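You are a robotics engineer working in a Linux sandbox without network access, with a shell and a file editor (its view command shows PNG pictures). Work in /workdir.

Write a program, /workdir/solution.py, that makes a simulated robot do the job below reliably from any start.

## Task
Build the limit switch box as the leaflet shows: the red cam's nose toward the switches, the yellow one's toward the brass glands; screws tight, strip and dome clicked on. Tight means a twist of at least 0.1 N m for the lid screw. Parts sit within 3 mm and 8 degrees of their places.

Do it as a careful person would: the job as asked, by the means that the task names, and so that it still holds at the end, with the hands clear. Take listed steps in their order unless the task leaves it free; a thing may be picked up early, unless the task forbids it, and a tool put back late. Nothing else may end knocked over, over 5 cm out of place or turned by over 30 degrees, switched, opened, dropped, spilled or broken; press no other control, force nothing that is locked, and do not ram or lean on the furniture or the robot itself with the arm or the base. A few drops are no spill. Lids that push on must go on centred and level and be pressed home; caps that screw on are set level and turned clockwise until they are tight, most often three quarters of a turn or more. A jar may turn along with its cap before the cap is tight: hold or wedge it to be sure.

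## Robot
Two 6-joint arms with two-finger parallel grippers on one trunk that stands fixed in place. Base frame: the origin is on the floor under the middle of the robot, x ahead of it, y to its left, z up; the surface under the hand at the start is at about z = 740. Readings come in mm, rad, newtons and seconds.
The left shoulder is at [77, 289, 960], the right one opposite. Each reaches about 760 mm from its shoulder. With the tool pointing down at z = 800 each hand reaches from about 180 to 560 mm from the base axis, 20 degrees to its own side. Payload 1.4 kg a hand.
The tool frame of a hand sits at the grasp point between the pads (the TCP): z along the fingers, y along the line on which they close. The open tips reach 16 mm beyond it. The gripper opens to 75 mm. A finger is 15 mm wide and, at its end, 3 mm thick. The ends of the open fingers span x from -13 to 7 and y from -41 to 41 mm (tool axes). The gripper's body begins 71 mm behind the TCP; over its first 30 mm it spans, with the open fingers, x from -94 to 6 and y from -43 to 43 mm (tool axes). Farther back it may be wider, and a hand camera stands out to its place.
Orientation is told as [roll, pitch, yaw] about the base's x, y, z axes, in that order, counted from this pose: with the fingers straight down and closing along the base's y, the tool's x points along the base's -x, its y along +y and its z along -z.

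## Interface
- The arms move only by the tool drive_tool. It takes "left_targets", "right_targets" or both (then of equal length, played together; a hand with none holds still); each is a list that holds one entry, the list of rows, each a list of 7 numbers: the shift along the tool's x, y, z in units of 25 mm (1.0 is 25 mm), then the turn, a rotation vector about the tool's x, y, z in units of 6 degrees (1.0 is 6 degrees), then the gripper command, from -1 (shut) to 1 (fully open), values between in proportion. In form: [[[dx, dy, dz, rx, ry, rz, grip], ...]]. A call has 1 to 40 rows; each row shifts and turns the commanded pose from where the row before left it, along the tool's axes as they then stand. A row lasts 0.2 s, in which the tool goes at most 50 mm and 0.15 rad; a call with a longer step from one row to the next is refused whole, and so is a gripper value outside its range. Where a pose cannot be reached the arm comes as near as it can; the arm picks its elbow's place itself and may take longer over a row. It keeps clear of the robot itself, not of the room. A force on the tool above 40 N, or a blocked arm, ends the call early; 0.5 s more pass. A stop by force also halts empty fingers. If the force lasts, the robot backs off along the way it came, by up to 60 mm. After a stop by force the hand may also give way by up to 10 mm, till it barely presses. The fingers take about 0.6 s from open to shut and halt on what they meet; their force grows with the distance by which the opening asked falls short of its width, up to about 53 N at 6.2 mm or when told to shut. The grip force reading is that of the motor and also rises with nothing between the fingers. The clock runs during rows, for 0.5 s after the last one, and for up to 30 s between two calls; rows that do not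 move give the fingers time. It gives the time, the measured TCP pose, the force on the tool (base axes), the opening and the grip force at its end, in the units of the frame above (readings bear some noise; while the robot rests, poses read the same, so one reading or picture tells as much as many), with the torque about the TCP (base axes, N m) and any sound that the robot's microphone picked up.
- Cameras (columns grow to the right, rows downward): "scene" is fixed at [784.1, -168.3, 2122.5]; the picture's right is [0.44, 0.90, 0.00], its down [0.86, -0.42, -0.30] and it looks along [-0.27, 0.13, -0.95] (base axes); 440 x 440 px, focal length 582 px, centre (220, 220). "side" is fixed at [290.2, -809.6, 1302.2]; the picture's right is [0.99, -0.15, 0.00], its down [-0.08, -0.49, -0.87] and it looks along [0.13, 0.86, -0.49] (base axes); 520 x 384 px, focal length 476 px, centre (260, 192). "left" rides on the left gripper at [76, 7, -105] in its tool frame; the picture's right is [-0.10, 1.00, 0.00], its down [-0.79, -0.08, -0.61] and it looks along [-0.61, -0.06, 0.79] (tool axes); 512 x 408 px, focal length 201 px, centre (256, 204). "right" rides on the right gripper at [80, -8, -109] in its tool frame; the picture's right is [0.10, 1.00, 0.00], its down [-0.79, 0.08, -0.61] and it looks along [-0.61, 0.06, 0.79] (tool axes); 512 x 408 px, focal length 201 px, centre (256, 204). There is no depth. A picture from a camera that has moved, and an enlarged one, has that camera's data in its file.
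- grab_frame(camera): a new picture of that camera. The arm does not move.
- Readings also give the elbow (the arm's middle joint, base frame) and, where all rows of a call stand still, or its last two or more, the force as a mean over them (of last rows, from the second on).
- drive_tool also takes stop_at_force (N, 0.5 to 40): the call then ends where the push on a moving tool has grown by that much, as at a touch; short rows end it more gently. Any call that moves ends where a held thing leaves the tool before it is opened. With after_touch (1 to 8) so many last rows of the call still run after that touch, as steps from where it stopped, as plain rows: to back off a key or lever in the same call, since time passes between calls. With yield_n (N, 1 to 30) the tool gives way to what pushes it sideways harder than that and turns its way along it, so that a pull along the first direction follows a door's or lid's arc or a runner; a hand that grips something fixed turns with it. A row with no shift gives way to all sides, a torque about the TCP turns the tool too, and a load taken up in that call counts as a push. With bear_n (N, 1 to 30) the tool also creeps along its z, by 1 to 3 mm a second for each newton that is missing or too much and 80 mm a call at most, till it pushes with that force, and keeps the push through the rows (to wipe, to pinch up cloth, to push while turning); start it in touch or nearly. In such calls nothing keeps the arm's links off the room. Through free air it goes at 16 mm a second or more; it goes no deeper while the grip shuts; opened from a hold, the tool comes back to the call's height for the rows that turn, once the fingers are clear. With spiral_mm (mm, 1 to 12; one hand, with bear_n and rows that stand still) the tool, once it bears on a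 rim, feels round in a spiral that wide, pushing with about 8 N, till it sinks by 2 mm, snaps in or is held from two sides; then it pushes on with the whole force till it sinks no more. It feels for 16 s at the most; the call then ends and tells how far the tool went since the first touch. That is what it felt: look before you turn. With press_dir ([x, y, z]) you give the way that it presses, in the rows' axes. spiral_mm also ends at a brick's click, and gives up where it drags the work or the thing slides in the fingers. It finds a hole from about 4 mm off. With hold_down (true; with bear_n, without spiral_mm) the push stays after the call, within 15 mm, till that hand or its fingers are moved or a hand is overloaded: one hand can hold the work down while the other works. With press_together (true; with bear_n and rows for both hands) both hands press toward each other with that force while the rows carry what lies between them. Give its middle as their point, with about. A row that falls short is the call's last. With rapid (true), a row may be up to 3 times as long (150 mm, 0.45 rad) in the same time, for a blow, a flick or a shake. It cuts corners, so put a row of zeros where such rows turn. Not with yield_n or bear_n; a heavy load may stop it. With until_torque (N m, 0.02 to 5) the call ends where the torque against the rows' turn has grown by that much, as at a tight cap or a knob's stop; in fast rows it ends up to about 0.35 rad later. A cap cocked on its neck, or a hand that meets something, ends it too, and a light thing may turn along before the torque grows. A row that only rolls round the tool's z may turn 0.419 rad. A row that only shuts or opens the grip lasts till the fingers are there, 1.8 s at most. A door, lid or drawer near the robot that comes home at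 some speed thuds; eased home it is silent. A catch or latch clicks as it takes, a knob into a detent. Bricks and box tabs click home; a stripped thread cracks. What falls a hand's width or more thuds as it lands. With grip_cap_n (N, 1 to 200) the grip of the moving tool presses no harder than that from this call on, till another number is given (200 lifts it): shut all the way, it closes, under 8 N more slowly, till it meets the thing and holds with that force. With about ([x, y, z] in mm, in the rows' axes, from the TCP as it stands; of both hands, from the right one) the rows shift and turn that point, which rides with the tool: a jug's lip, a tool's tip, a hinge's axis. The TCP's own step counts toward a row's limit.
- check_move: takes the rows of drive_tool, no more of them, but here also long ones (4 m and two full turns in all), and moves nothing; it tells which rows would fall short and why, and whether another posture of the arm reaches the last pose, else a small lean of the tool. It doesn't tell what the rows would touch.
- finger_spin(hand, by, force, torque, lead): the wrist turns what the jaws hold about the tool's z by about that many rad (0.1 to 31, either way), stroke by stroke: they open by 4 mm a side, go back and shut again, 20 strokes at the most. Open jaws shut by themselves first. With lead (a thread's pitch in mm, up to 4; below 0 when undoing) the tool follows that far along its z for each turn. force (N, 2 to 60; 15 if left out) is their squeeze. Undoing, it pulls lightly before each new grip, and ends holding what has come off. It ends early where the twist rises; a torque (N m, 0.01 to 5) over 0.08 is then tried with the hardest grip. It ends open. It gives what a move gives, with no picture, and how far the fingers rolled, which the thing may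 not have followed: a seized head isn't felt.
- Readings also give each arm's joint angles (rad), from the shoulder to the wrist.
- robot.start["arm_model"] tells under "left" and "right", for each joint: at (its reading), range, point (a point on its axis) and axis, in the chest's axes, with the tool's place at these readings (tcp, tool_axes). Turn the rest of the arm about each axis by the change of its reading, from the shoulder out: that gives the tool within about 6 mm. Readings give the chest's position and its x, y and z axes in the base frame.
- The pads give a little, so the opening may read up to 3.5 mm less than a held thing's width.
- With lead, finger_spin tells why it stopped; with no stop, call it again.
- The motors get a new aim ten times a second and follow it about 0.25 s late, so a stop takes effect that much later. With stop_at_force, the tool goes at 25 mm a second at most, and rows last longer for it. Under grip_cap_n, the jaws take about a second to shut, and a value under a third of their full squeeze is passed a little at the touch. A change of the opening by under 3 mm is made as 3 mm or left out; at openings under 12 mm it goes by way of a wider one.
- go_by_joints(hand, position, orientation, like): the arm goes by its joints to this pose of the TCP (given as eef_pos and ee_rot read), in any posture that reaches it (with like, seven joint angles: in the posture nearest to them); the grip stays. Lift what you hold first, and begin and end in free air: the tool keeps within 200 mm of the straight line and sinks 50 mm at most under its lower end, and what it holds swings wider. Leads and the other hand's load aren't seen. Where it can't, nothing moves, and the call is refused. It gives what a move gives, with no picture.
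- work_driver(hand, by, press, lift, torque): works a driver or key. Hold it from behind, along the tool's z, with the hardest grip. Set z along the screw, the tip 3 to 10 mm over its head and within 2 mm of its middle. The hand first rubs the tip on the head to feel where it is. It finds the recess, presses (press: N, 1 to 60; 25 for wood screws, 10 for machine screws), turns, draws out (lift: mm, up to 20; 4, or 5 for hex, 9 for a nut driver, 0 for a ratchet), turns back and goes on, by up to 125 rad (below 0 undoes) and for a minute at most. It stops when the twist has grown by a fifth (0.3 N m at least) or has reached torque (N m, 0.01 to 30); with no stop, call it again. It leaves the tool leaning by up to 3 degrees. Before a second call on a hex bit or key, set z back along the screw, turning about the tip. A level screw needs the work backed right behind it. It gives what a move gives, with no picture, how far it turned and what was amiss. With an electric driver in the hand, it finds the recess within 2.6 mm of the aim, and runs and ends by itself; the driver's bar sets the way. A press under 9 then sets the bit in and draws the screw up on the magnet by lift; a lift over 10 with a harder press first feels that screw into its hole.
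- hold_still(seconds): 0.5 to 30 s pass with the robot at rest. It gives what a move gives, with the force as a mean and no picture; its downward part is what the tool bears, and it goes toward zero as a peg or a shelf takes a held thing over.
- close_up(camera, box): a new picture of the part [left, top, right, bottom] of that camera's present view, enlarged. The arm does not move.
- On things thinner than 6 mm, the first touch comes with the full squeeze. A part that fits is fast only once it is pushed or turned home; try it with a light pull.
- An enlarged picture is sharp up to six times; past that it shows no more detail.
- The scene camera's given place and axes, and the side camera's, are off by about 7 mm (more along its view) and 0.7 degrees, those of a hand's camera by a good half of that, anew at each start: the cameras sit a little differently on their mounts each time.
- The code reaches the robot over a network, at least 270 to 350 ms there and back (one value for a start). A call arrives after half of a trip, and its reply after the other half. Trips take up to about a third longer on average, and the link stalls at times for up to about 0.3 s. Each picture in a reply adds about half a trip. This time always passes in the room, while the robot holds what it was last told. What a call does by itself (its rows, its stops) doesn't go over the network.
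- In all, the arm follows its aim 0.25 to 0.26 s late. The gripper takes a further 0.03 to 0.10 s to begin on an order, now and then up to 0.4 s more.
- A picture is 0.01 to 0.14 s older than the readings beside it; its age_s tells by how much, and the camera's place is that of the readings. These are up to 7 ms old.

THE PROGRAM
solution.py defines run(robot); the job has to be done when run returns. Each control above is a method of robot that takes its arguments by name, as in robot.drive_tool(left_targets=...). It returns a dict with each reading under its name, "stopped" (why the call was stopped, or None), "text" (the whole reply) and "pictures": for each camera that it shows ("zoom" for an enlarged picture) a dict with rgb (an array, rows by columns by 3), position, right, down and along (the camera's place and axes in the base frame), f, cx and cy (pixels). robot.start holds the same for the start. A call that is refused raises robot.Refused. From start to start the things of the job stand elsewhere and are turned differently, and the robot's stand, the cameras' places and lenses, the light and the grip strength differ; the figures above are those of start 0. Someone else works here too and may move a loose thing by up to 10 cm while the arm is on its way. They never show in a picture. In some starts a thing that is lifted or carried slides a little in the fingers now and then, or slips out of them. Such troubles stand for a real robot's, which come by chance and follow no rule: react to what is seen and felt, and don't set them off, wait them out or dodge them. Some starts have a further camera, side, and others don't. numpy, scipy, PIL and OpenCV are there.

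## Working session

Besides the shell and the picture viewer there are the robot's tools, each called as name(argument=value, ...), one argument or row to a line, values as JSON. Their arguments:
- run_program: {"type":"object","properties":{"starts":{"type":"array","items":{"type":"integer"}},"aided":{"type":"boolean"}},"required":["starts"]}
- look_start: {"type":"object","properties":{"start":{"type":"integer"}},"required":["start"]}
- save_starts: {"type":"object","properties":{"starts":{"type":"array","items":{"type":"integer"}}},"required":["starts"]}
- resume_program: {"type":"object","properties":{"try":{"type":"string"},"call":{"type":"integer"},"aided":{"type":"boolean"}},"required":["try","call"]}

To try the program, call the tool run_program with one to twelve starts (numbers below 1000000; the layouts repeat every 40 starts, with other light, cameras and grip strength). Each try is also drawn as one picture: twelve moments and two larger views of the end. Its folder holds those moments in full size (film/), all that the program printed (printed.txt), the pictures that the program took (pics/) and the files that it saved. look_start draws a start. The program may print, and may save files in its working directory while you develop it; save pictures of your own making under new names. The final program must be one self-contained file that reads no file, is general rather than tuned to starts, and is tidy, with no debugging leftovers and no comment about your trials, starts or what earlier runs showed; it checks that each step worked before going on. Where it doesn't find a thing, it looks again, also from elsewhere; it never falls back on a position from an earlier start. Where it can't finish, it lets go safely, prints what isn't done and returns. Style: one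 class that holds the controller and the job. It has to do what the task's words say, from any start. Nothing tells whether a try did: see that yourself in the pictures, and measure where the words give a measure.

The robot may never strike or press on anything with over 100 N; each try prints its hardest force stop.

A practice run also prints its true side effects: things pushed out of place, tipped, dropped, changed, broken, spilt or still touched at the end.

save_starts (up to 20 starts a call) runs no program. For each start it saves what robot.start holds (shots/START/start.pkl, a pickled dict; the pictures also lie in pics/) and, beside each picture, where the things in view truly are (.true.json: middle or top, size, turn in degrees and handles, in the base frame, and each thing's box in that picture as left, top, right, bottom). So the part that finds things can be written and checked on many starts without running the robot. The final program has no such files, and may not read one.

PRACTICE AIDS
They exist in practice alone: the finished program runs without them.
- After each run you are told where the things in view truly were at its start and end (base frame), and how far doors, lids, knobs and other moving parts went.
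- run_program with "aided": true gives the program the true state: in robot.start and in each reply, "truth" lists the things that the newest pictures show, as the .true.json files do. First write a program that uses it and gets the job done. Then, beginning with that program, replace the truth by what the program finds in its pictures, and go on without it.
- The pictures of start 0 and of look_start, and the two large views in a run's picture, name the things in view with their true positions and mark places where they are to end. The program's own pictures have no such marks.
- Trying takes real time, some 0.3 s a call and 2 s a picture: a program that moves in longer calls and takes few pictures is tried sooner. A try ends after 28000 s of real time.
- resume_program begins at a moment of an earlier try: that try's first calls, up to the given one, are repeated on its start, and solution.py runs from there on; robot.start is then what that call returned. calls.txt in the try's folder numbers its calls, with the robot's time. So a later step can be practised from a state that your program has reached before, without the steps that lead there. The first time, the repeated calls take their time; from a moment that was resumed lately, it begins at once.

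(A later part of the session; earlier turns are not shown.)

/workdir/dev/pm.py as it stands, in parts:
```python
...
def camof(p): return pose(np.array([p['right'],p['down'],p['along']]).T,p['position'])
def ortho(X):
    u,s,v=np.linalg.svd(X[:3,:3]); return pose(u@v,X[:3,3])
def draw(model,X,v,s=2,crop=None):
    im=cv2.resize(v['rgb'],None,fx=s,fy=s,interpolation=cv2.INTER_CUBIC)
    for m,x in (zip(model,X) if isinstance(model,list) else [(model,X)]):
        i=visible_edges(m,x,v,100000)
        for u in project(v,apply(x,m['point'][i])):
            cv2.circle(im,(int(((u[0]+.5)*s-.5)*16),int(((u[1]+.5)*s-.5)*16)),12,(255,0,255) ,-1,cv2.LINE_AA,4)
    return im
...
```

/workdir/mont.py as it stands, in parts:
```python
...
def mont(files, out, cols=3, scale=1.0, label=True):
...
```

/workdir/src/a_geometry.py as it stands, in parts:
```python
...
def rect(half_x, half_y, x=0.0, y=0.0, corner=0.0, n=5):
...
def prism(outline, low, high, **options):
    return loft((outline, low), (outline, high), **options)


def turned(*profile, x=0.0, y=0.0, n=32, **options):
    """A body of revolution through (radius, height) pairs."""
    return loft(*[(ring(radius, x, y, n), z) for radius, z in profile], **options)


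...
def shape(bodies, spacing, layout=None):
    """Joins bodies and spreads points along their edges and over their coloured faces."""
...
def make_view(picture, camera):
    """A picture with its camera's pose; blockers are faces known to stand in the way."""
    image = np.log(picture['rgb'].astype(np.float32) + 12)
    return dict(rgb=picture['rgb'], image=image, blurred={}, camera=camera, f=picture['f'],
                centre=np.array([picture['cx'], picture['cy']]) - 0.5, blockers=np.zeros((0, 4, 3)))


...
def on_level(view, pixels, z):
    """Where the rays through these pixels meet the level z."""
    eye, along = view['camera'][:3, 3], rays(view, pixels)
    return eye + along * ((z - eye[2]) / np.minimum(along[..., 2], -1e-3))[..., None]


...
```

```bash
cd /workdir && cat dev/lib.py dev/lib2.py dev/pm0.py dev/pm.py mont.py solution.py
```

```text
import numpy as np, cv2, pickle
from scipy.spatial.transform import Rotation as Rot
def rv(v): return cv2.Rodrigues(np.asarray(v,float))[0]
def vr(R): return Rot.from_matrix(R).as_rotvec()
def T(R=None,p=(0,0,0)):
    M=np.eye(4)
    if R is not None: M[:3,:3]=R
    M[:3,3]=p
    return M
def inv(M): return T(M[:3,:3].T,-M[:3,:3].T@M[:3,3])
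def tf(M,P): return np.asarray(P,float)@M[:3,:3].T+M[:3,3]
def Rz(a): return rv([0,0,a])
def Ry(a): return rv([0,a,0])
def Rx(a): return rv([a,0,0])
DOWN=np.diag([-1.,1,-1])
def pose_of(r,h): return T(Rot.from_euler('xyz',r[h+'_ee_rot']).as_matrix()@DOWN, r[h+'_eef_pos'])
def cam_of(p): return T(np.array([p['right'],p['down'],p['along']]).T,p['position'])
J6=[0,1,3,4,5,6]
class Arm:
    def __init__(s,start,h):
        m=start['arm_model'][h]; c=np.array(start['chest position'])
        s.q0=np.array(m['at'])[J6]; s.lim=np.array(m['range'])[J6]
        s.p=np.array(m['point'])[J6]+c; s.a=np.array(m['axis'])[J6]; s.a/=np.linalg.norm(s.a,axis=1)[:,None]
        R=np.array(m['tool_axes']).T
        s.T0=T(Rot.from_matrix(R).as_matrix(),np.array(m['tcp'])+c)
    def fk(s,q,jac=False):
        M=np.eye(4); A=[];P=[]
        for i in range(6):
            A.append(M[:3,:3]@s.a[i]);P.append(tf(M,s.p[i]))
            R=rv(s.a[i]*(q[i]-s.q0[i])); M=M@T(R,s.p[i]-R@s.p[i])
        M=M@s.T0
        if not jac: return M
        A=np.array(A);P=np.array(P)
        return M,np.vstack([np.cross(A,M[:3,3]-P).T,A.T]),A,P
    def ik(s,G,q=None):
        q=np.array(s.q0 if q is None else q,float); W=np.array([1,1,1,200,200,200.])
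        for it in range(60):
            M,J,_,_=s.fk(q,True)
            e=np.r_[G[:3,3]-M[:3,3],vr(G[:3,:3]@M[:3,:3].T)]*W
            if np.linalg.norm(e)<0.01: return q,True
            J=J*W[:,None]
            d=np.linalg.solve(J.T@J+25*np.eye(6),J.T@e)
            q=np.clip(q+d*min(1,0.4/np.abs(d).max()),s.lim[:,0]+.02,s.lim[:,1]-.02)
        return q,False
class Dev:
    def __init__(s,robot):
        s.r=robot; s.last=robot.start; s.arm={h:Arm(robot.start,h) for h in('left','right')}
        s.grip={'left':1,'right':1}; s.shots=[]; s.log=open('log.txt','w')
        s.mount={h:inv(pose_of(robot.start,h))@cam_of(robot.start['pictures'][h]) for h in s.arm} if 'left' in robot.start['pictures'] else None
        s.truth=robot.start.get('truth')
    def say(s,*a): print(*a,file=s.log,flush=True)
    def q(s,h): return np.array(s.last[h+'_joint angles'])[J6]
    def pose(s,h): return pose_of(s.last,h)
    def play(s,h,poses,**k):
        rows=[];C=s.pose(h)
        for P in poses:
            D=inv(C)@P; C=P
            rows.append(list(D[:3,3]/25)+list(np.degrees(vr(D[:3,:3]))/6)+[s.grip[h]])
        for i in range(0,len(rows),40):
            s.last=s.r.drive_tool(**{h+'_targets':[rows[i:i+40]]},**k)
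            if s.last['stopped']: s.say('STOP',s.last['stopped']); break
        return s.last
    def line(s,h,G,step=30,**k):
        C=s.pose(h); w=vr(G[:3,:3]@C[:3,:3].T); d=G[:3,3]-C[:3,3]
        n=int(max(np.linalg.norm(d)/step,np.linalg.norm(w)/0.13))+1
        return s.play(h,[T(rv(w*t)@C[:3,:3],C[:3,3]+d*t) for t in np.arange(1,n+1)/n],**k)
    def joints(s,h,q):
        a=s.arm[h]; q0=s.q(h); n=1
        while True:
            P=[a.fk(q0+(q-q0)*t) for t in np.arange(n+1)/n]
            D=[inv(x)@y for x,y in zip(P,P[1:])]
            if max(np.linalg.norm(d[:3,3]) for d in D)<35 and max(np.linalg.norm(vr(d[:3,:3])) for d in D)<0.125: break
            n+=1
        E=s.pose(h)@inv(P[0])
        return s.play(h,[E@p for p in P[1:]])
    def goto(s,h,G):
        q,ok=s.arm[h].ik(G,s.q(h))
        if not ok: q,ok=s.arm[h].ik(G)
        if not ok: s.say('no ik',G[:3,3]); return False
        s.joints(h,q)
        s.line(h,G)
        return True
    def setgrip(s,h,w,**k):
        s.grip[h]=w/37.5-1
        s.last=s.r.drive_tool(**{h+'_targets':[[[0,0,0,0,0,0,s.grip[h]]]*2]},**k)
    def keep(s,r,key,cam,tag):
        p=dict(r['pictures'][key]); p['cam']=cam; p['tag']=tag
        p['read']={k:v for k,v in s.last.items() if k not in('pictures','text','truth','arm_model')}
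        p['truth']=r.get('truth'); s.shots.append(p); return p
    def full(s,cam,tag=''):
        p=s.keep(s.r.grab_frame(camera=cam),cam,cam,tag); return p
    def zoom(s,cam,X,rad,tag=''):
        if cam in s.arm: C=s.pose(cam)@s.mount[cam]; p=s.r.start['pictures'][cam]
        else: p=s.r.start['pictures'][cam]; C=cam_of(p)
        x=tf(inv(C),X); u=x[:2]/x[2]*p['f']+[p['cx'],p['cy']]
        H,W=p['rgb'].shape[:2]
        hh=min(max(rad*p['f']/x[2],H/12),H/2); hw=hh*W/H
        u=np.clip(u,[hw,hh],[W-hw,H-hh])
        r=s.r.close_up(camera=cam,box=[int(u[0]-hw),int(u[1]-hh),int(u[0]+hw),int(u[1]+hh)])
        return s.keep(r,'zoom',cam,tag)
    def save(s,name='shots.pkl'): pickle.dump((s.shots,{k:v for k,v in s.r.start.items() if k!='pictures'}),open(name,'wb'))
def down(p,yaw=0,pitch=0,roll=0): return T(Rz(np.radians(yaw))@Ry(np.radians(pitch))@Rx(np.radians(roll))@DOWN,p)
def hand_pts(G):
    P=np.array([[x,y,z] for x,y,z in [(0,-42,16),(0,42,16),(0,0,16),(-13,-42,16),(-13,42,16),(-50,-60,-50),(-50,60,-50),(0,-65,-55),(0,65,-55),(-94,-43,-71),(-94,43,-71),(6,-43,-71),(6,43,-71),(-94,0,-71),(-44,0,-71),(76,0,-105),(95,0,-110),(40,0,-115),(-44,0,-130),(-44,0,-180),(-44,0,-240),(-90,0,-240)]],float)
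    return tf(G,P)
def clear(G,th):
    P=hand_pts(G)
    if P[:,2].min()<775: return False
    for name,rad,top in (('electric cross screwdriver',75,1000),('switch box base',125,875),('switch box lid',120,830)):
        for t in th.get(name,[]):
            c=np.array(t['centre'][:2])
            if ((np.linalg.norm(P[:,:2]-c,axis=1)<rad)&(P[:,2]<top)).any(): return False
    return not ((P[:,0]>600)&(P[:,2]<760+(P[:,0]-600)*1.8)&(abs(P[:,1])<380)).any()
def orbit(d,h,X,rad,tag,th,want,dist=(120,170),rng=np.random.default_rng(0)):
    for az,el in want:
        best=None
        for k in range(250):
            a=np.radians(az+rng.normal()*10); e=np.radians(min(89,el+rng.normal()*4))
            v=np.array([np.cos(a)*np.cos(e),np.sin(a)*np.cos(e),np.sin(e)])
            G=down([0,0,0],rng.uniform(-170,170),rng.uniform(-45,45),rng.uniform(-35,35)); C=G@d.mount[h]
            ray=C[:3,:3].T@-v
            if ray[2]<0.3 or abs(ray[0]/ray[2])>0.7 or not -0.8<ray[1]/ray[2]<-0.32: continue
            G[:3,3]=X+v*rng.uniform(*dist)-C[:3,3]
            if not clear(G,th): continue
            q,ok=d.arm[h].ik(G)
            if not ok: continue
            q0=d.q(h)
            for lift in (0,80,140):
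                ways=[q0]
                if lift:
                    for A in (d.pose(h),G):
                        U=A.copy(); U[2,3]=max(U[2,3],800+lift); qq,o=d.arm[h].ik(U,q if A is G else q0); ways.append(qq)
                ways.append(q)
                if all(clear(d.arm[h].fk(a+(b-a)*t),th) for a,b in zip(ways,ways[1:]) for t in np.linspace(0.1,1,10)): best=ways[1:]; break
            if best: break
        if not best: d.say('none',tag,az,el); continue
        for q in best: d.joints(h,q)
        p=d.zoom(h,X,rad*3+25,tag+'_wide'); d.zoom(h,X,rad,tag)
import sys; sys.path[:0]=['/workdir/dev','/workdir']
import pickle, numpy as np, cv2
exec(open('/workdir/src/a_geometry.py').read()); exec(open('/workdir/src/b_arm.py').read())
import lib
from lib import Dev, down, clear
def orbit2(d,h,X,rad,tag,th,want,dist=(120,170),wide=True,rng=np.random.default_rng(0),extra=None):
    A=arm_geometry(d.r.start['arm_model'][h],np.array(d.r.start['chest position']))
    toq=lambda j: j*A['sign']+A['zero']
    for az,el in want:
        best=None
        for k in range(600):
            a=np.radians(az+rng.normal()*10); e=np.radians(min(89,el+rng.normal()*4))
            v=np.array([np.cos(a)*np.cos(e),np.sin(a)*np.cos(e),np.sin(e)])
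            ray=unit([rng.uniform(-.3,.3),rng.uniform(-.6,-.33),1])
            C=pose(rot(v*rng.uniform(-3.14,3.14))@swing(ray,-v),X+v*rng.uniform(*dist))
            G=C@inverse(d.mount[h]); j,room=backward(A,G)
            if room<0.08 or not clear(G,th): continue
            j0=(d.q(h)-A['zero'])*A['sign']
            for lift in (0,860,920,980):
                ways=[j0]
                if lift:
                    for Y in (d.pose(h),G):
                        U=Y.copy(); U[2,3]=max(U[2,3],lift); jj,o=backward(A,U)
                        if o>.03: ways.append(jj)
                ways.append(j)
                if all(clear(forward(A,a+(b-a)*t)[0],th) for a,b in zip(ways,ways[1:]) for t in np.linspace(0.1,1,10)): best=ways[1:]; break
            if best: break
        if not best: d.say('none',tag,az,el); continue
        for j in best: d.joints(h,toq(j))
        if wide:
            p=d.zoom(h,X,rad*2+25,tag+'_wide')
        d.zoom(h,X,rad,tag)
import sys,pickle,glob,time; sys.path[:0]=['/workdir/dev','/workdir']
for f in sorted(glob.glob('/workdir/src/[a-e]_*.py')): exec(compile(open(f).read(),f,'exec'))
from mont import mont
np.set_printoptions(precision=2,suppress=True,linewidth=190)
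# parametric model fitting (offline)
from pm0 import *
import pickle
from mont import mont
def camof(p): return pose(np.array([p['right'],p['down'],p['along']]).T,p['position'])
def ortho(X):
    u,s,v=np.linalg.svd(X[:3,:3]); return pose(u@v,X[:3,3])
def draw(model,X,v,s=2,crop=None):
    im=cv2.resize(v['rgb'],None,fx=s,fy=s,interpolation=cv2.INTER_CUBIC)
    for m,x in (zip(model,X) if isinstance(model,list) else [(model,X)]):
        i=visible_edges(m,x,v,100000)
        for u in project(v,apply(x,m['point'][i])):
            cv2.circle(im,(int(((u[0]+.5)*s-.5)*16),int(((u[1]+.5)*s-.5)*16)),12,(255,0,255) ,-1,cv2.LINE_AA,4)
    return im
def refine(build,P,free,spacing,items,widths=(1.5,1,.7,.5,.35,.25,.2,.15),prior=1.0,verbose=True):
    """items: list of [X, [views]] ; each with its own free pose"""
    P=dict(P); P0=dict(P); n=len(free)
    for w in widths:
        M=shape(build(P),spacing); D=[]
        for k in free:
            Q=dict(P); Q[k]+=0.01; D.append((shape(build(Q),spacing,M['layout'])['point']-M['point'])/0.01)
        D=np.array(D)
        for rep in range(2):
            A=np.eye(n)*prior; b=prior*np.array([P0[k]-P[k] for k in free]); back=[]
            M=shape(build(P),spacing,M['layout'])
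            for it in items:
                X=it[0]; H=np.zeros((6+n,6+n)); g=np.zeros(6+n)
                for v in it[1]:
                    m=match_edges(M,X,v,2.5*w,3000)
                    if not m: continue
                    pts=apply(X,M['point'][m['index']]); e,t,sl,q=edge_errors(m,pts,w)
                    J=np.c_[sl,cross(pts-X[:3,3],sl),np.einsum('kij,ij->ik',D[:,m['index']],sl@X[:3,:3])]
                    H+=(J.T*t)@J; g+=(J.T*t)@e
                if len(it)>2: H[:6,:6]+=it[2][1]; g[:6]+=it[2][1]@gap(X,it[2][0])
                Hi=np.linalg.inv(H[:6,:6]+np.diag([1,1,1,300,300,300])*.02/w**2)
                A+=H[6:,6:]-H[6:,:6]@Hi@H[:6,6:]; b+=g[6:]-H[6:,:6]@Hi@g[:6]; back.append((Hi,H[:6,6:],g[:6]))
            d=np.linalg.solve(A,b)
            for k,x in zip(free,d): P[k]+=x
            for it,(Hi,B,g) in zip(items,back): it[0]=nudged(it[0],Hi@(g-B@d))
    if verbose: print({k:round(float(v),2) for k,v in P.items()})
    return P
def section(items,curve,ur,vr,ts,M=None,s=12,name=''):
    """edge evidence in the (u,v) section; curve(u,v,t)->xyz in the object's frame"""
    u=np.arange(ur[0]*s,ur[1]*s)/s; v=np.arange(vr[1]*s,vr[0]*s,-1)/s
    U,V=np.meshgrid(u[::2],v[::2]); acc=np.zeros(U.shape); cnt=np.zeros(U.shape)+1e-3
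    for it in items:
        X=it[0]
        for w in it[1]:
            g=cv2.GaussianBlur(w['image'].mean(2),(0,0),.6); gx=cv2.Sobel(g,cv2.CV_32F,1,0)/8; gy=cv2.Sobel(g,cv2.CV_32F,0,1)/8
            tot=0; n=0
            for t in ts:
                p=project(w,apply(X,np.stack(curve(U,V,t+0*U),-1))); q=project(w,apply(X,np.stack(curve(U,V,t+.01+0*U),-1)))
                d=unit(q-p); m=p.astype(np.float32); ok=in_frame(w,p,2)
                tot=tot+ok*(cv2.remap(gx,m,None,1)*-d[...,1]+cv2.remap(gy,m,None,1)*d[...,0]); n=n+ok
            a=np.abs(tot)/np.maximum(n,1); acc+=a/(a+.03)*(n>0); cnt+=n>0
    a=acc/cnt; a=(a-a.min())/(a.max()-a.min()); im=cv2.resize((a**1.5*255).astype(np.uint8),(len(u),len(v)),interpolation=cv2.INTER_CUBIC); im=np.dstack([im]*3); o=im.copy()
    for g in range(int(np.ceil(ur[0]/2))*2,int(ur[1]),2):
        c=int((g-ur[0])*s); cv2.line(o,(c,0),(c,len(v)),(0,120,255),1)
        if g%4==0:
            for z in(im,o): cv2.putText(z,str(g),(c+1,len(v)-3),0,.35,(255,255,0))
    for g in range(int(np.ceil(vr[0]/2))*2,int(vr[1]),2):
        r=int((vr[1]-g)*s); cv2.line(o,(0,r),(len(u),r),(0,120,255),1)
        if g%4==0:
            for z in(im,o): cv2.putText(z,str(g),(0,r-1),0,.35,(255,255,0))
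    im=cv2.addWeighted(im,.75,o,.25,0); cv2.putText(im,name,(40,12),0,.45,(0,255,0)); return im
def loaditems():
    D=pickle.load(open('/workdir/dev/kin.pkl','rb')); items=[]; cache={}
    for x in D:
        if x['run'] not in cache: cache={x['run']:pickle.load(open(f"/workdir/runs/{x['run']}/shots.pkl",'rb'))[0]}
        p=cache[x['run']][x['n']]; v=make_view(p,x['C']); v['x']=x; items.append([x['X'],[v]])
    return items
import sys, numpy as np
from PIL import Image, ImageDraw
def mont(files, out, cols=3, scale=1.0, label=True):
    ims=[Image.open(f).convert('RGB') if isinstance(f,str) else Image.fromarray(f) for f in files]
    ims=[i.resize((int(i.width*scale),int(i.height*scale)),Image.LANCZOS) for i in ims]
    w=max(i.width for i in ims);h=max(i.height for i in ims)
    rows=(len(ims)+cols-1)//cols
    M=Image.new('RGB',(w*cols,h*rows))
    for k,i in enumerate(ims):
        M.paste(i,((k%cols)*w,(k//cols)*h))
        if label:
            t=files[k].split('/')[-1] if isinstance(files[k],str) else str(k)
            ImageDraw.Draw(M).text(((k%cols)*w+3,(k//cols)*h+3),t,fill=(255,0,255))
    M.save(out)
if __name__=='__main__':
    mont(sys.argv[4:],sys.argv[1],int(sys.argv[2]),float(sys.argv[3]))
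import sys; sys.path.insert(0,'/workdir/dev')
from lib2 import *
def run(robot):
    d=Dev(robot); rng=np.random.default_rng(1)
    th={}
    for t in robot.start['truth']: th.setdefault(t['name'],[]).append(t)
    cmd={h:d.pose(h) for h in d.arm}
    orig=robot.drive_tool
    class R:
        start=robot.start; grab_frame=robot.grab_frame; close_up=robot.close_up
        @staticmethod
        def drive_tool(**k):
            for h in cmd:
                for r in k.get(h+'_targets',[[]])[0]: cmd[h]=cmd[h]@pose(rot(np.radians(r[3:6])*6),np.array(r[:3])*25)
            return orig(**k)
    d.r=R
    d.goto('left',down([220,420,980],60))
    for k,(yaw,w) in enumerate([(0,75),(90,75),(90,28),(90,0),(45,30)]):
        d.goto('right',down([330,-200,900],yaw)); d.setgrip('right',w)
        X=d.pose('right')[:3,3]
        d.zoom('side',X+[0,0,100],190,'hand'); d.zoom('side',X+[0,0,35],75,'hand')
    d.setgrip('right',75)
    t=th['switch box base'][0]; B=np.array(t['centre'],float); h='right'
    d.goto(h,down([B[0]+40,B[1],900],20)); d.setgrip(h,75)
    def rec(tag):
        p=d.zoom(h,B,70,tag); p['cmd']=cmd[h].copy()
    def step(*vs):
        rows=[[*(cmd[h][:3,:3].T@v/25),0,0,0,1] for v in vs]
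        d.last=d.r.drive_tool(right_targets=[rows])
    rec('first')
    for ax in np.eye(3):
        for s in [1]*7+[-1]*10: step(ax*s*.6); rec('lin')
    for k in range(25):
        step(rng.normal(size=3)*1.2); rec('rand')
        if k%8==0: d.last=robot.hold_still(seconds=2); rec('still')
    for k in range(16):
        v=unit(rng.normal(size=3)); step(v*12,-v*12); rec('ret')
    d.save()
```

View /workdir/start0/pics/000_scene.png

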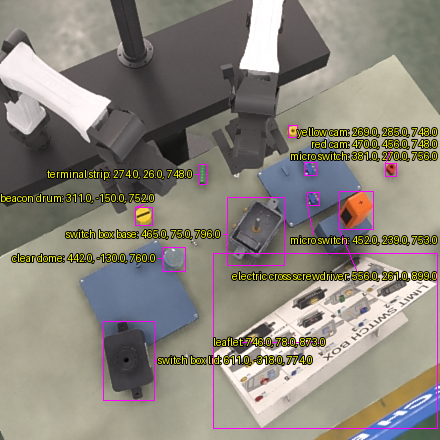

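View /workdir/start0/pics/000_side.png

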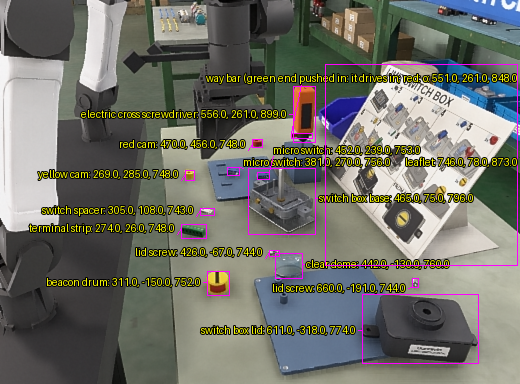

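```bash
cd /workdir && ls runs runs/008_start5 && python3 - <<'E'
import json,glob
import numpy as np
for s in range(40):
    th={}
    for f in glob.glob(f'shots/{s}/pics/*.true.json'):
        d=json.load(open(f))
        for t in d['things']:
            th[(t['name'],tuple(t['centre']))]=t
    if s==0:
        for t in th.values(): print(t)
        print({k:v for k,v in d.items() if k!='things'})
E
```

```text
runs:
003_start0
004_start1
005_start0
005_start1
005_start11
005_start9
006_start35
006_start7
007_start10
007_start30
008_start22
008_start29
008_start5
009_start0
010_start0
010_start29

runs/008_start5:
calls.txt
film
film.png
log.txt
pics
printed.txt
shots.pkl
solution.py
{'name': 'switch box base', 'centre': [465.0, 75.0, 796.0], 'size': [175.0, 93.0, 113.0], 'yaw': -60.0, 'tilt': 0, 'foot_top_z': [740.0, 853.0], 'box': [218, 157, 295, 228]}
{'name': 'micro switch', 'centre': [381.0, 270.0, 756.0], 'size': [28.0, 28.0, 10.0], 'yaw': -91.0, 'tilt': 14, 'foot_top_z': [748.0, 765.0], 'box': [350, 131, 371, 149]}
{'name': 'micro switch', 'centre': [452.0, 239.0, 753.0], 'size': [28.0, 28.0, 10.0], 'yaw': -91.0, 'tilt': 0, 'foot_top_z': [748.0, 758.0], 'box': [328, 169, 344, 184]}
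{'name': 'switch spacer', 'centre': [305.0, 108.0, 743.0], 'size': [12.0, 28.0, 6.0], 'yaw': -127.0, 'tilt': 0, 'foot_top_z': [740.0, 746.0], 'box': [253, 93, 269, 114]}
{'name': 'red cam', 'centre': [470.0, 456.0, 748.0], 'size': [29.0, 23.0, 16.0], 'yaw': -20.0, 'tilt': 0, 'foot_top_z': [740.0, 756.0], 'box': [439, 163, 460, 180]}
{'name': 'yellow cam', 'centre': [269.0, 285.0, 748.0], 'size': [29.0, 23.0, 16.0], 'yaw': 118.0, 'tilt': 0, 'foot_top_z': [740.0, 756.0], 'box': [370, 49, 397, 71]}
{'name': 'switch box lid', 'centre': [611.0, -318.0, 774.0], 'size': [175.0, 88.0, 57.0], 'yaw': -12.0, 'tilt': 4, 'foot_top_z': [739.0, 809.0], 'box': [80, 227, 137, 275]}
{'name': 'beacon drum', 'centre': [311.0, -150.0, 752.0], 'size': [38.0, 38.0, 24.0], 'yaw': 87.0, 'tilt': 0, 'foot_top_z': [740.0, 764.0], 'box': [94, 117, 126, 144]}
{'name': 'terminal strip', 'centre': [274.0, 26.0, 748.0], 'size': [14.0, 48.0, 16.0], 'yaw': 62.0, 'tilt': 0, 'foot_top_z': [740.0, 756.0], 'box': [196, 70, 214, 108]}
{'name': 'lid screw', 'centre': [660.0, -191.0, 744.0], 'size': [11.0, 11.0, 19.0], 'yaw': 12.0, 'tilt': 78, 'foot_top_z': [736.0, 752.0]}
{'name': 'lid screw', 'centre': [426.0, -67.0, 744.0], 'size': [11.0, 11.0, 19.0], 'yaw': 70.0, 'tilt': 78, 'foot_top_z': [736.0, 752.0], 'box': [177, 176, 186, 184]}
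{'name': 'clear dome', 'centre': [442.0, -130.0, 760.0], 'size': [49.0, 49.0, 30.0], 'yaw': 103.0, 'tilt': 15, 'foot_top_z': [739.0, 782.0], 'box': [139, 180, 167, 208]}
{'name': 'electric cross screwdriver', 'centre': [556.0, 261.0, 899.0], 'size': [42.0, 42.0, 134.0], 'yaw': -87.0, 'tilt': 0, 'foot_top_z': [832.0, 966.0], 'box': [377, 289, 406, 320]}
{'name': 'way bar (green end pushed in: it drives in; red: o', 'centre': [551.0, 261.0, 848.0], 'moves': 'slides', 'axis': [-1.0, -0.05, -0.01], 'now': 5.0, 'shut_open': [-5.0, 5.0]}
{'name': 'leaflet', 'centre': [746.0, 78.0, 873.0], 'size': [420.0, 193.0, 265.0], 'yaw': -82.0, 'tilt': 0, 'foot_top_z': [740.0, 1005.0], 'box': [188, 236, 387, 395]}
{'time_s': 0.0}
```

```bash
cd /workdir && python3 - <<'E'
import pickle
from mont import mont
ims=[]
for s in (1,2,3,4,6,7):
    d=pickle.load(open(f'shots/{s}/start.pkl','rb'))
    ims.append(d['pictures']['scene']['rgb'])
mont(ims,'/tmp/m.png',3,1.3)
E
```

```text
(no output)
```

View /tmp/m.png

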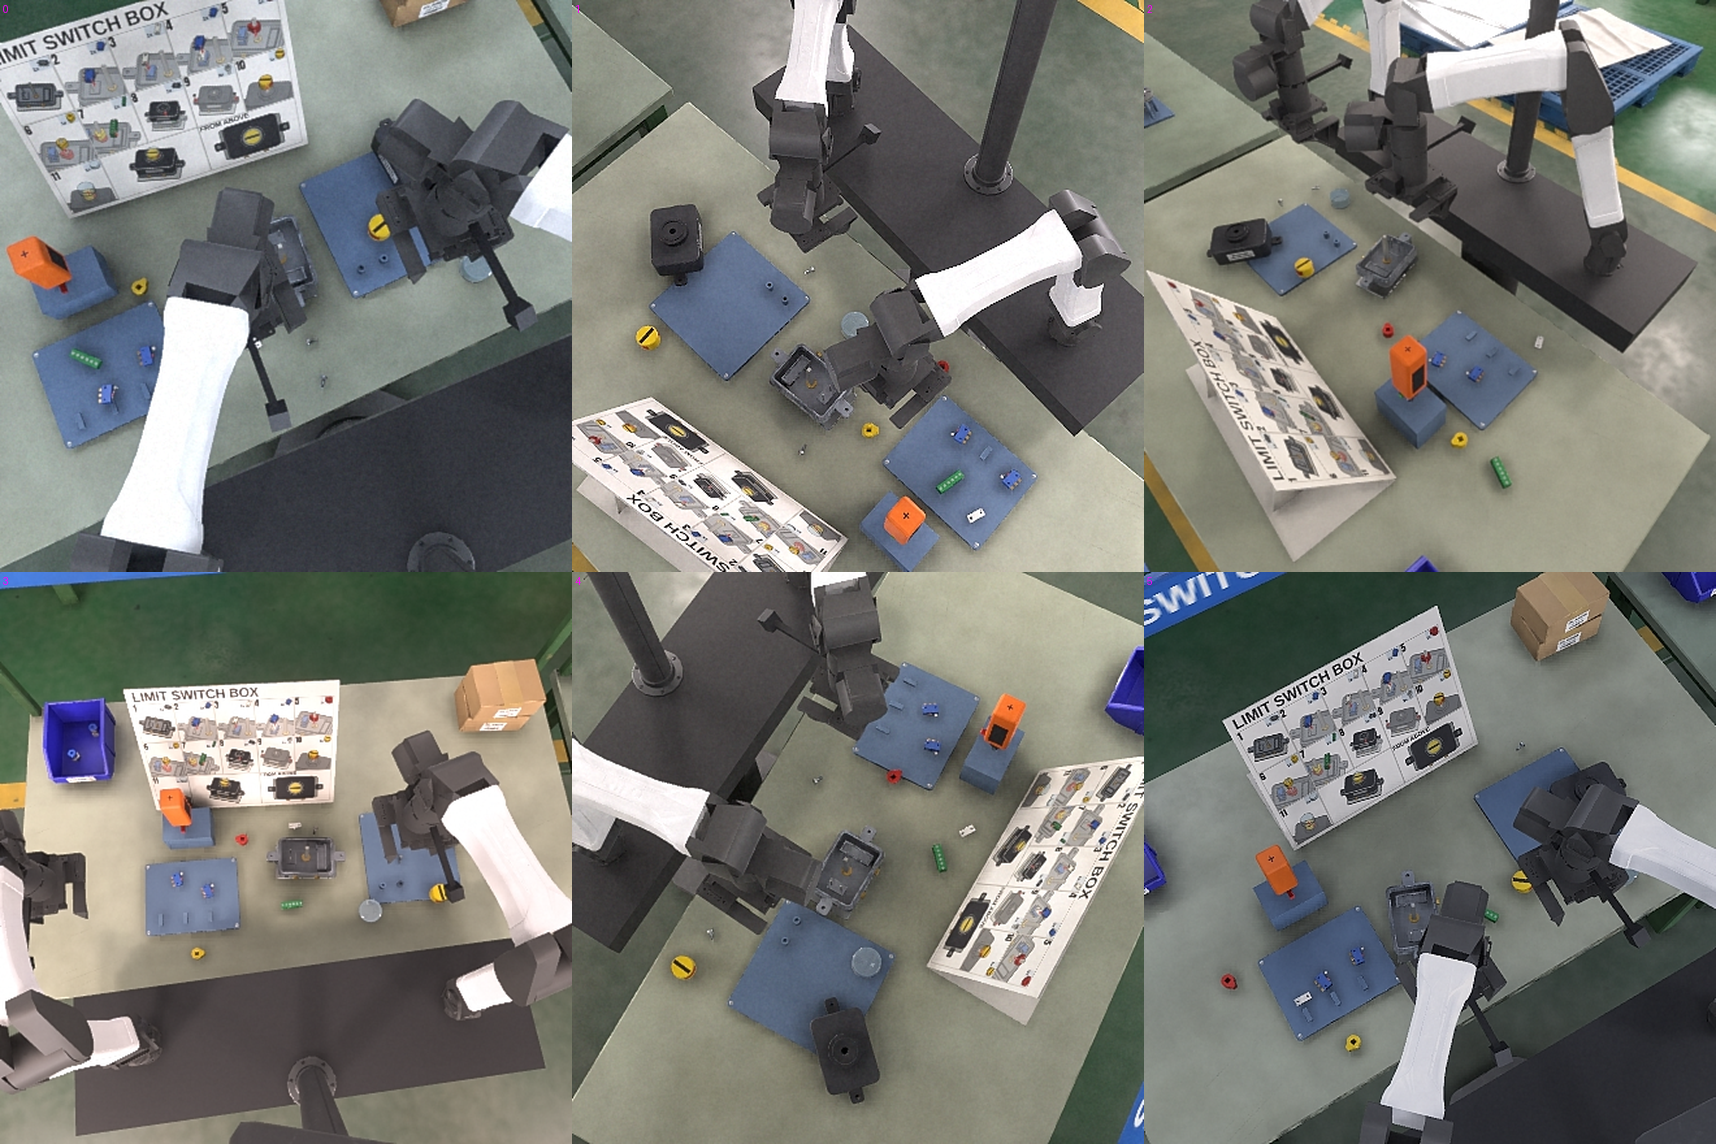

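```bash
cd /workdir && export OMP_NUM_THREADS=1 OPENBLAS_NUM_THREADS=1 && cat > /tmp/slab.py <<'E'
import sys; sys.path.insert(0,'/workdir/dev')
from pm import *
ims=[]
M=shape([prism(rect(115,350,20),860,890),turned((22,890),(22,1400),x=0,y=0)],4)
for s,c in ((2,'scene'),(3,'scene'),(4,'scene'),(0,'side'),(5,'side'),(8,'side')):
    d=pickle.load(open(f'shots/{s}/start.pkl','rb')); p=d['pictures'][c]
    v=make_view(p,ortho(camof(p))); v['rgb']=np.clip(v['rgb']*1.5,0,255).astype(np.uint8)
    ims.append(draw(M,np.eye(4),v,1.3)); print(d['chest position'])
mont(ims,'/tmp/m.png',3,1)
E
python3 /tmp/slab.py
```

```text
[0.1, 0.1, 960.0]
[-0.1, 0.0, 960.0]
[-0.2, 0.1, 959.9]
[-0.1, -0.1, 959.7]
[-0.0, 0.0, 960.1]
[-0.0, 0.0, 960.1]
```

View /tmp/m.png

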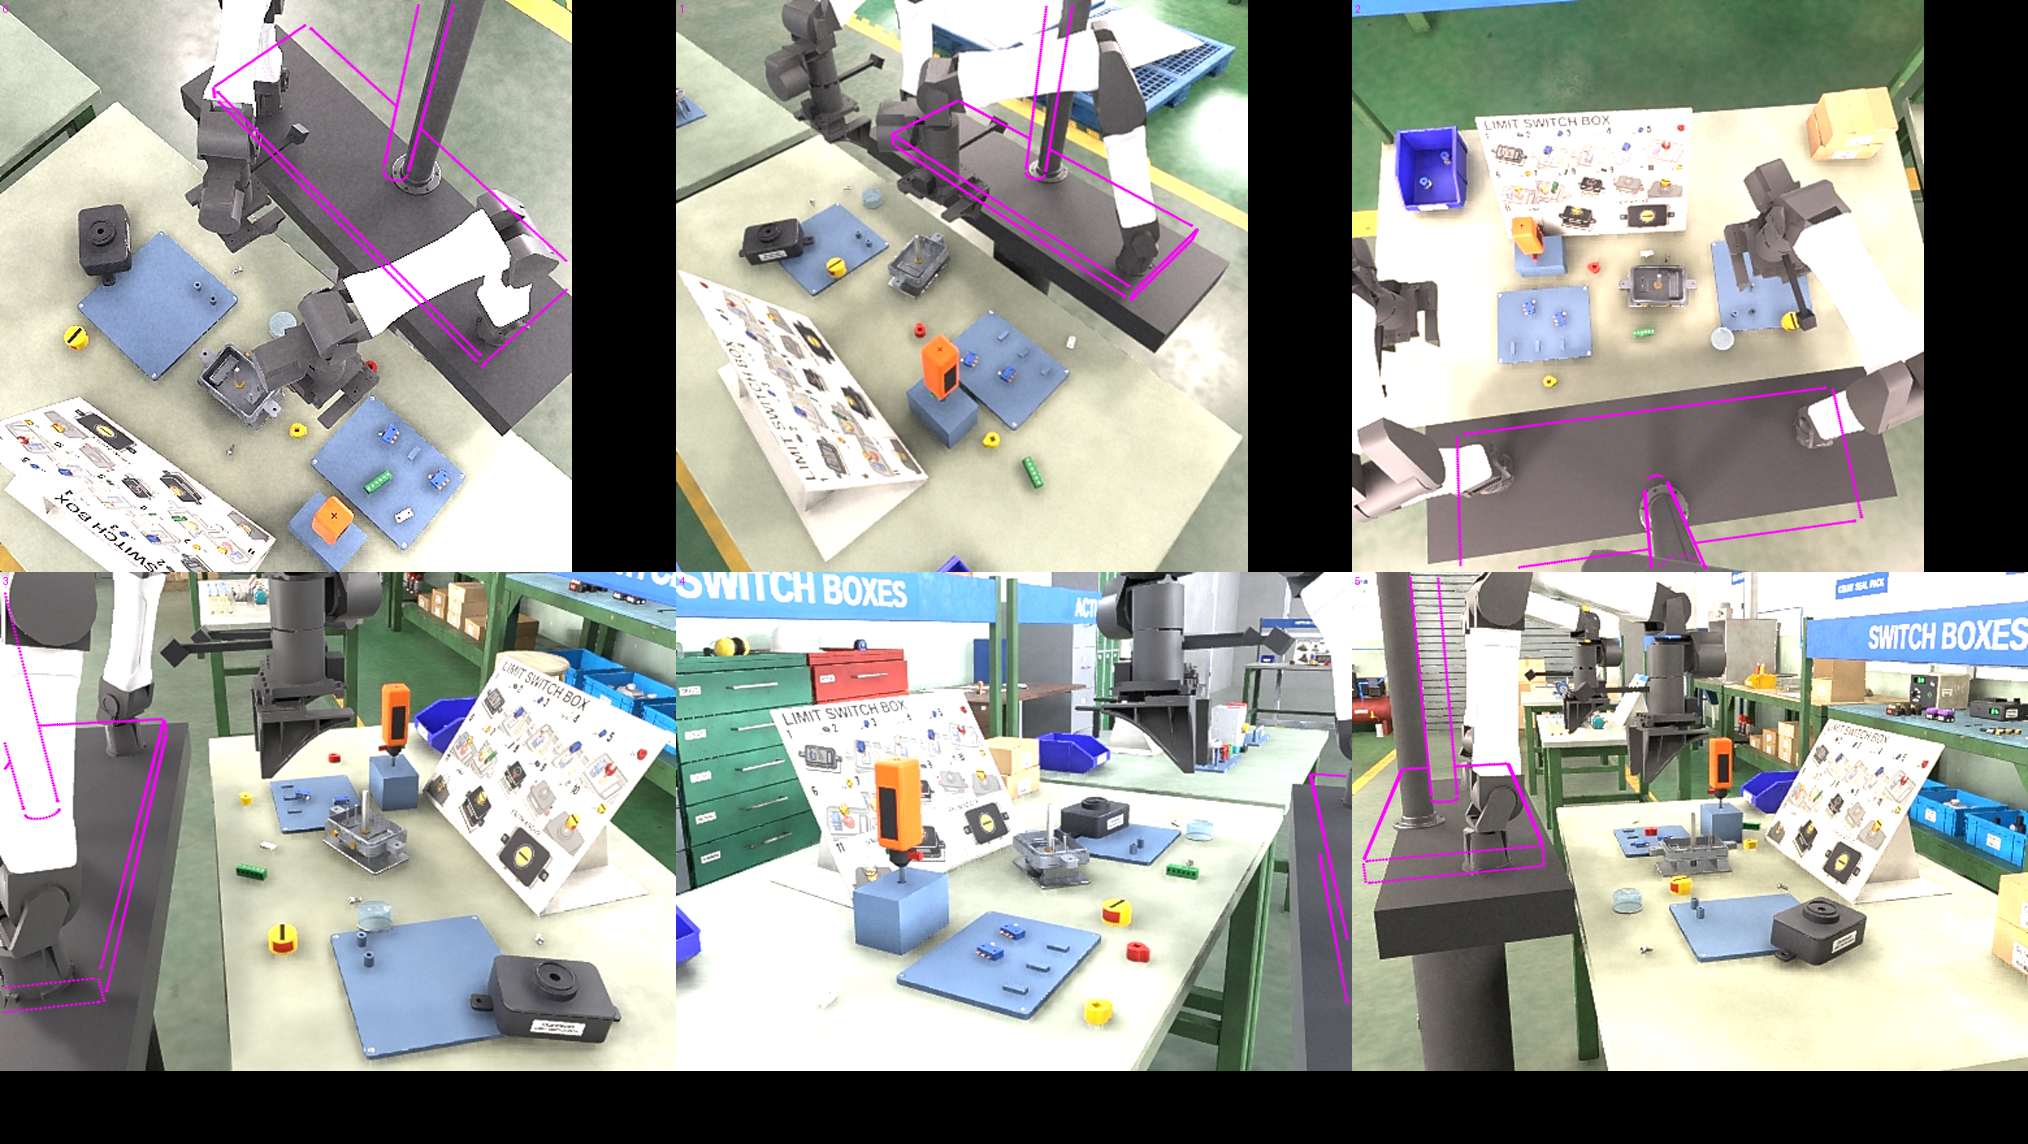

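```bash
cd /workdir && export OMP_NUM_THREADS=1 OPENBLAS_NUM_THREADS=1 && cat > /tmp/slab.py <<'E'
import sys; sys.path.insert(0,'/workdir/dev')
from pm import *
def V(s,c):
    p=pickle.load(open(f'shots/{s}/start.pkl','rb'))['pictures'][c]; return make_view(p,ortho(camof(p)))
for z in (830,845,860):
    print(z,on_level(V(4,'scene'),[(400,281.5),(56,326),(419,381),(58,433)],z)[:,:2].ravel(),on_level(V(8,'side'),[(167.7,243),(17.7,260)],z)[:,:2].ravel(),on_level(V(3,'scene'),[((1166-676)/1.3,330/1.3),((1230-676)/1.3,263/1.3)],z)[:,:2].ravel())
import os
ims=[]
for r in ('008_start5','008_start22','008_start29'):
    S=pickle.load(open(f'runs/{r}/shots.pkl','rb'))[0]
    print(r,len(S),sorted(set(p['tag'] for p in S)))
    ims+=[p['rgb'] for p in S if p['tag']=='micro switch_wide'][:3]+[p['rgb'] for p in S if p['tag']=='lid screw_wide'][:1]
mont(ims,'/tmp/m.png',4,.9)
E
python3 /tmp/slab.py
```

```text
830 [ 164.75 -463.65  163.53  432.63  -77.31 -449.74  -82.8   430.53] [ 167.73 -371.96  -84.02 -375.23] [ 123.21  429.2  -122.09  434.08]
845 [ 164.2  -456.3   163.    426.3   -74.16 -442.6   -79.57  424.22] [ 162.14 -412.84  -78.38 -415.97] [ 135.89  431.17 -104.46  435.95]
860 [ 163.65 -448.95  162.47  419.97  -71.01 -435.46  -76.33  417.92] [ 156.55 -453.72  -72.73 -456.7 ] [148.56 433.14 -86.83 437.82]
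008_start5 85 ['base', 'beacon drum', 'clear dome', 'finger', 'lid screw', 'micro switch', 'pins', 'red cam', 'switch box lid', 'switch spacer', 'terminal strip', 'yellow cam']
008_start22 80 ['base', 'beacon drum', 'clear dome', 'finger', 'lid screw', 'micro switch', 'pins', 'red cam', 'switch box lid', 'switch spacer', 'terminal strip', 'yellow cam']
008_start29 76 ['base', 'beacon drum', 'clear dome', 'finger', 'lid screw', 'micro switch', 'pins', 'red cam', 'switch box lid', 'switch spacer', 'terminal strip']Traceback (most recent call last):
  File "/tmp/slab.py", line 13, in <module>
    mont(ims,'/tmp/m.png',4,.9)
    ~~~~^^^^^^^^^^^^^^^^^^^^^^^
  File "/workdir/mont.py", line 6, in mont
    w=max(i.width for i in ims);h=max(i.height for i in ims)
ValueError: max() iterable argument is empty
```

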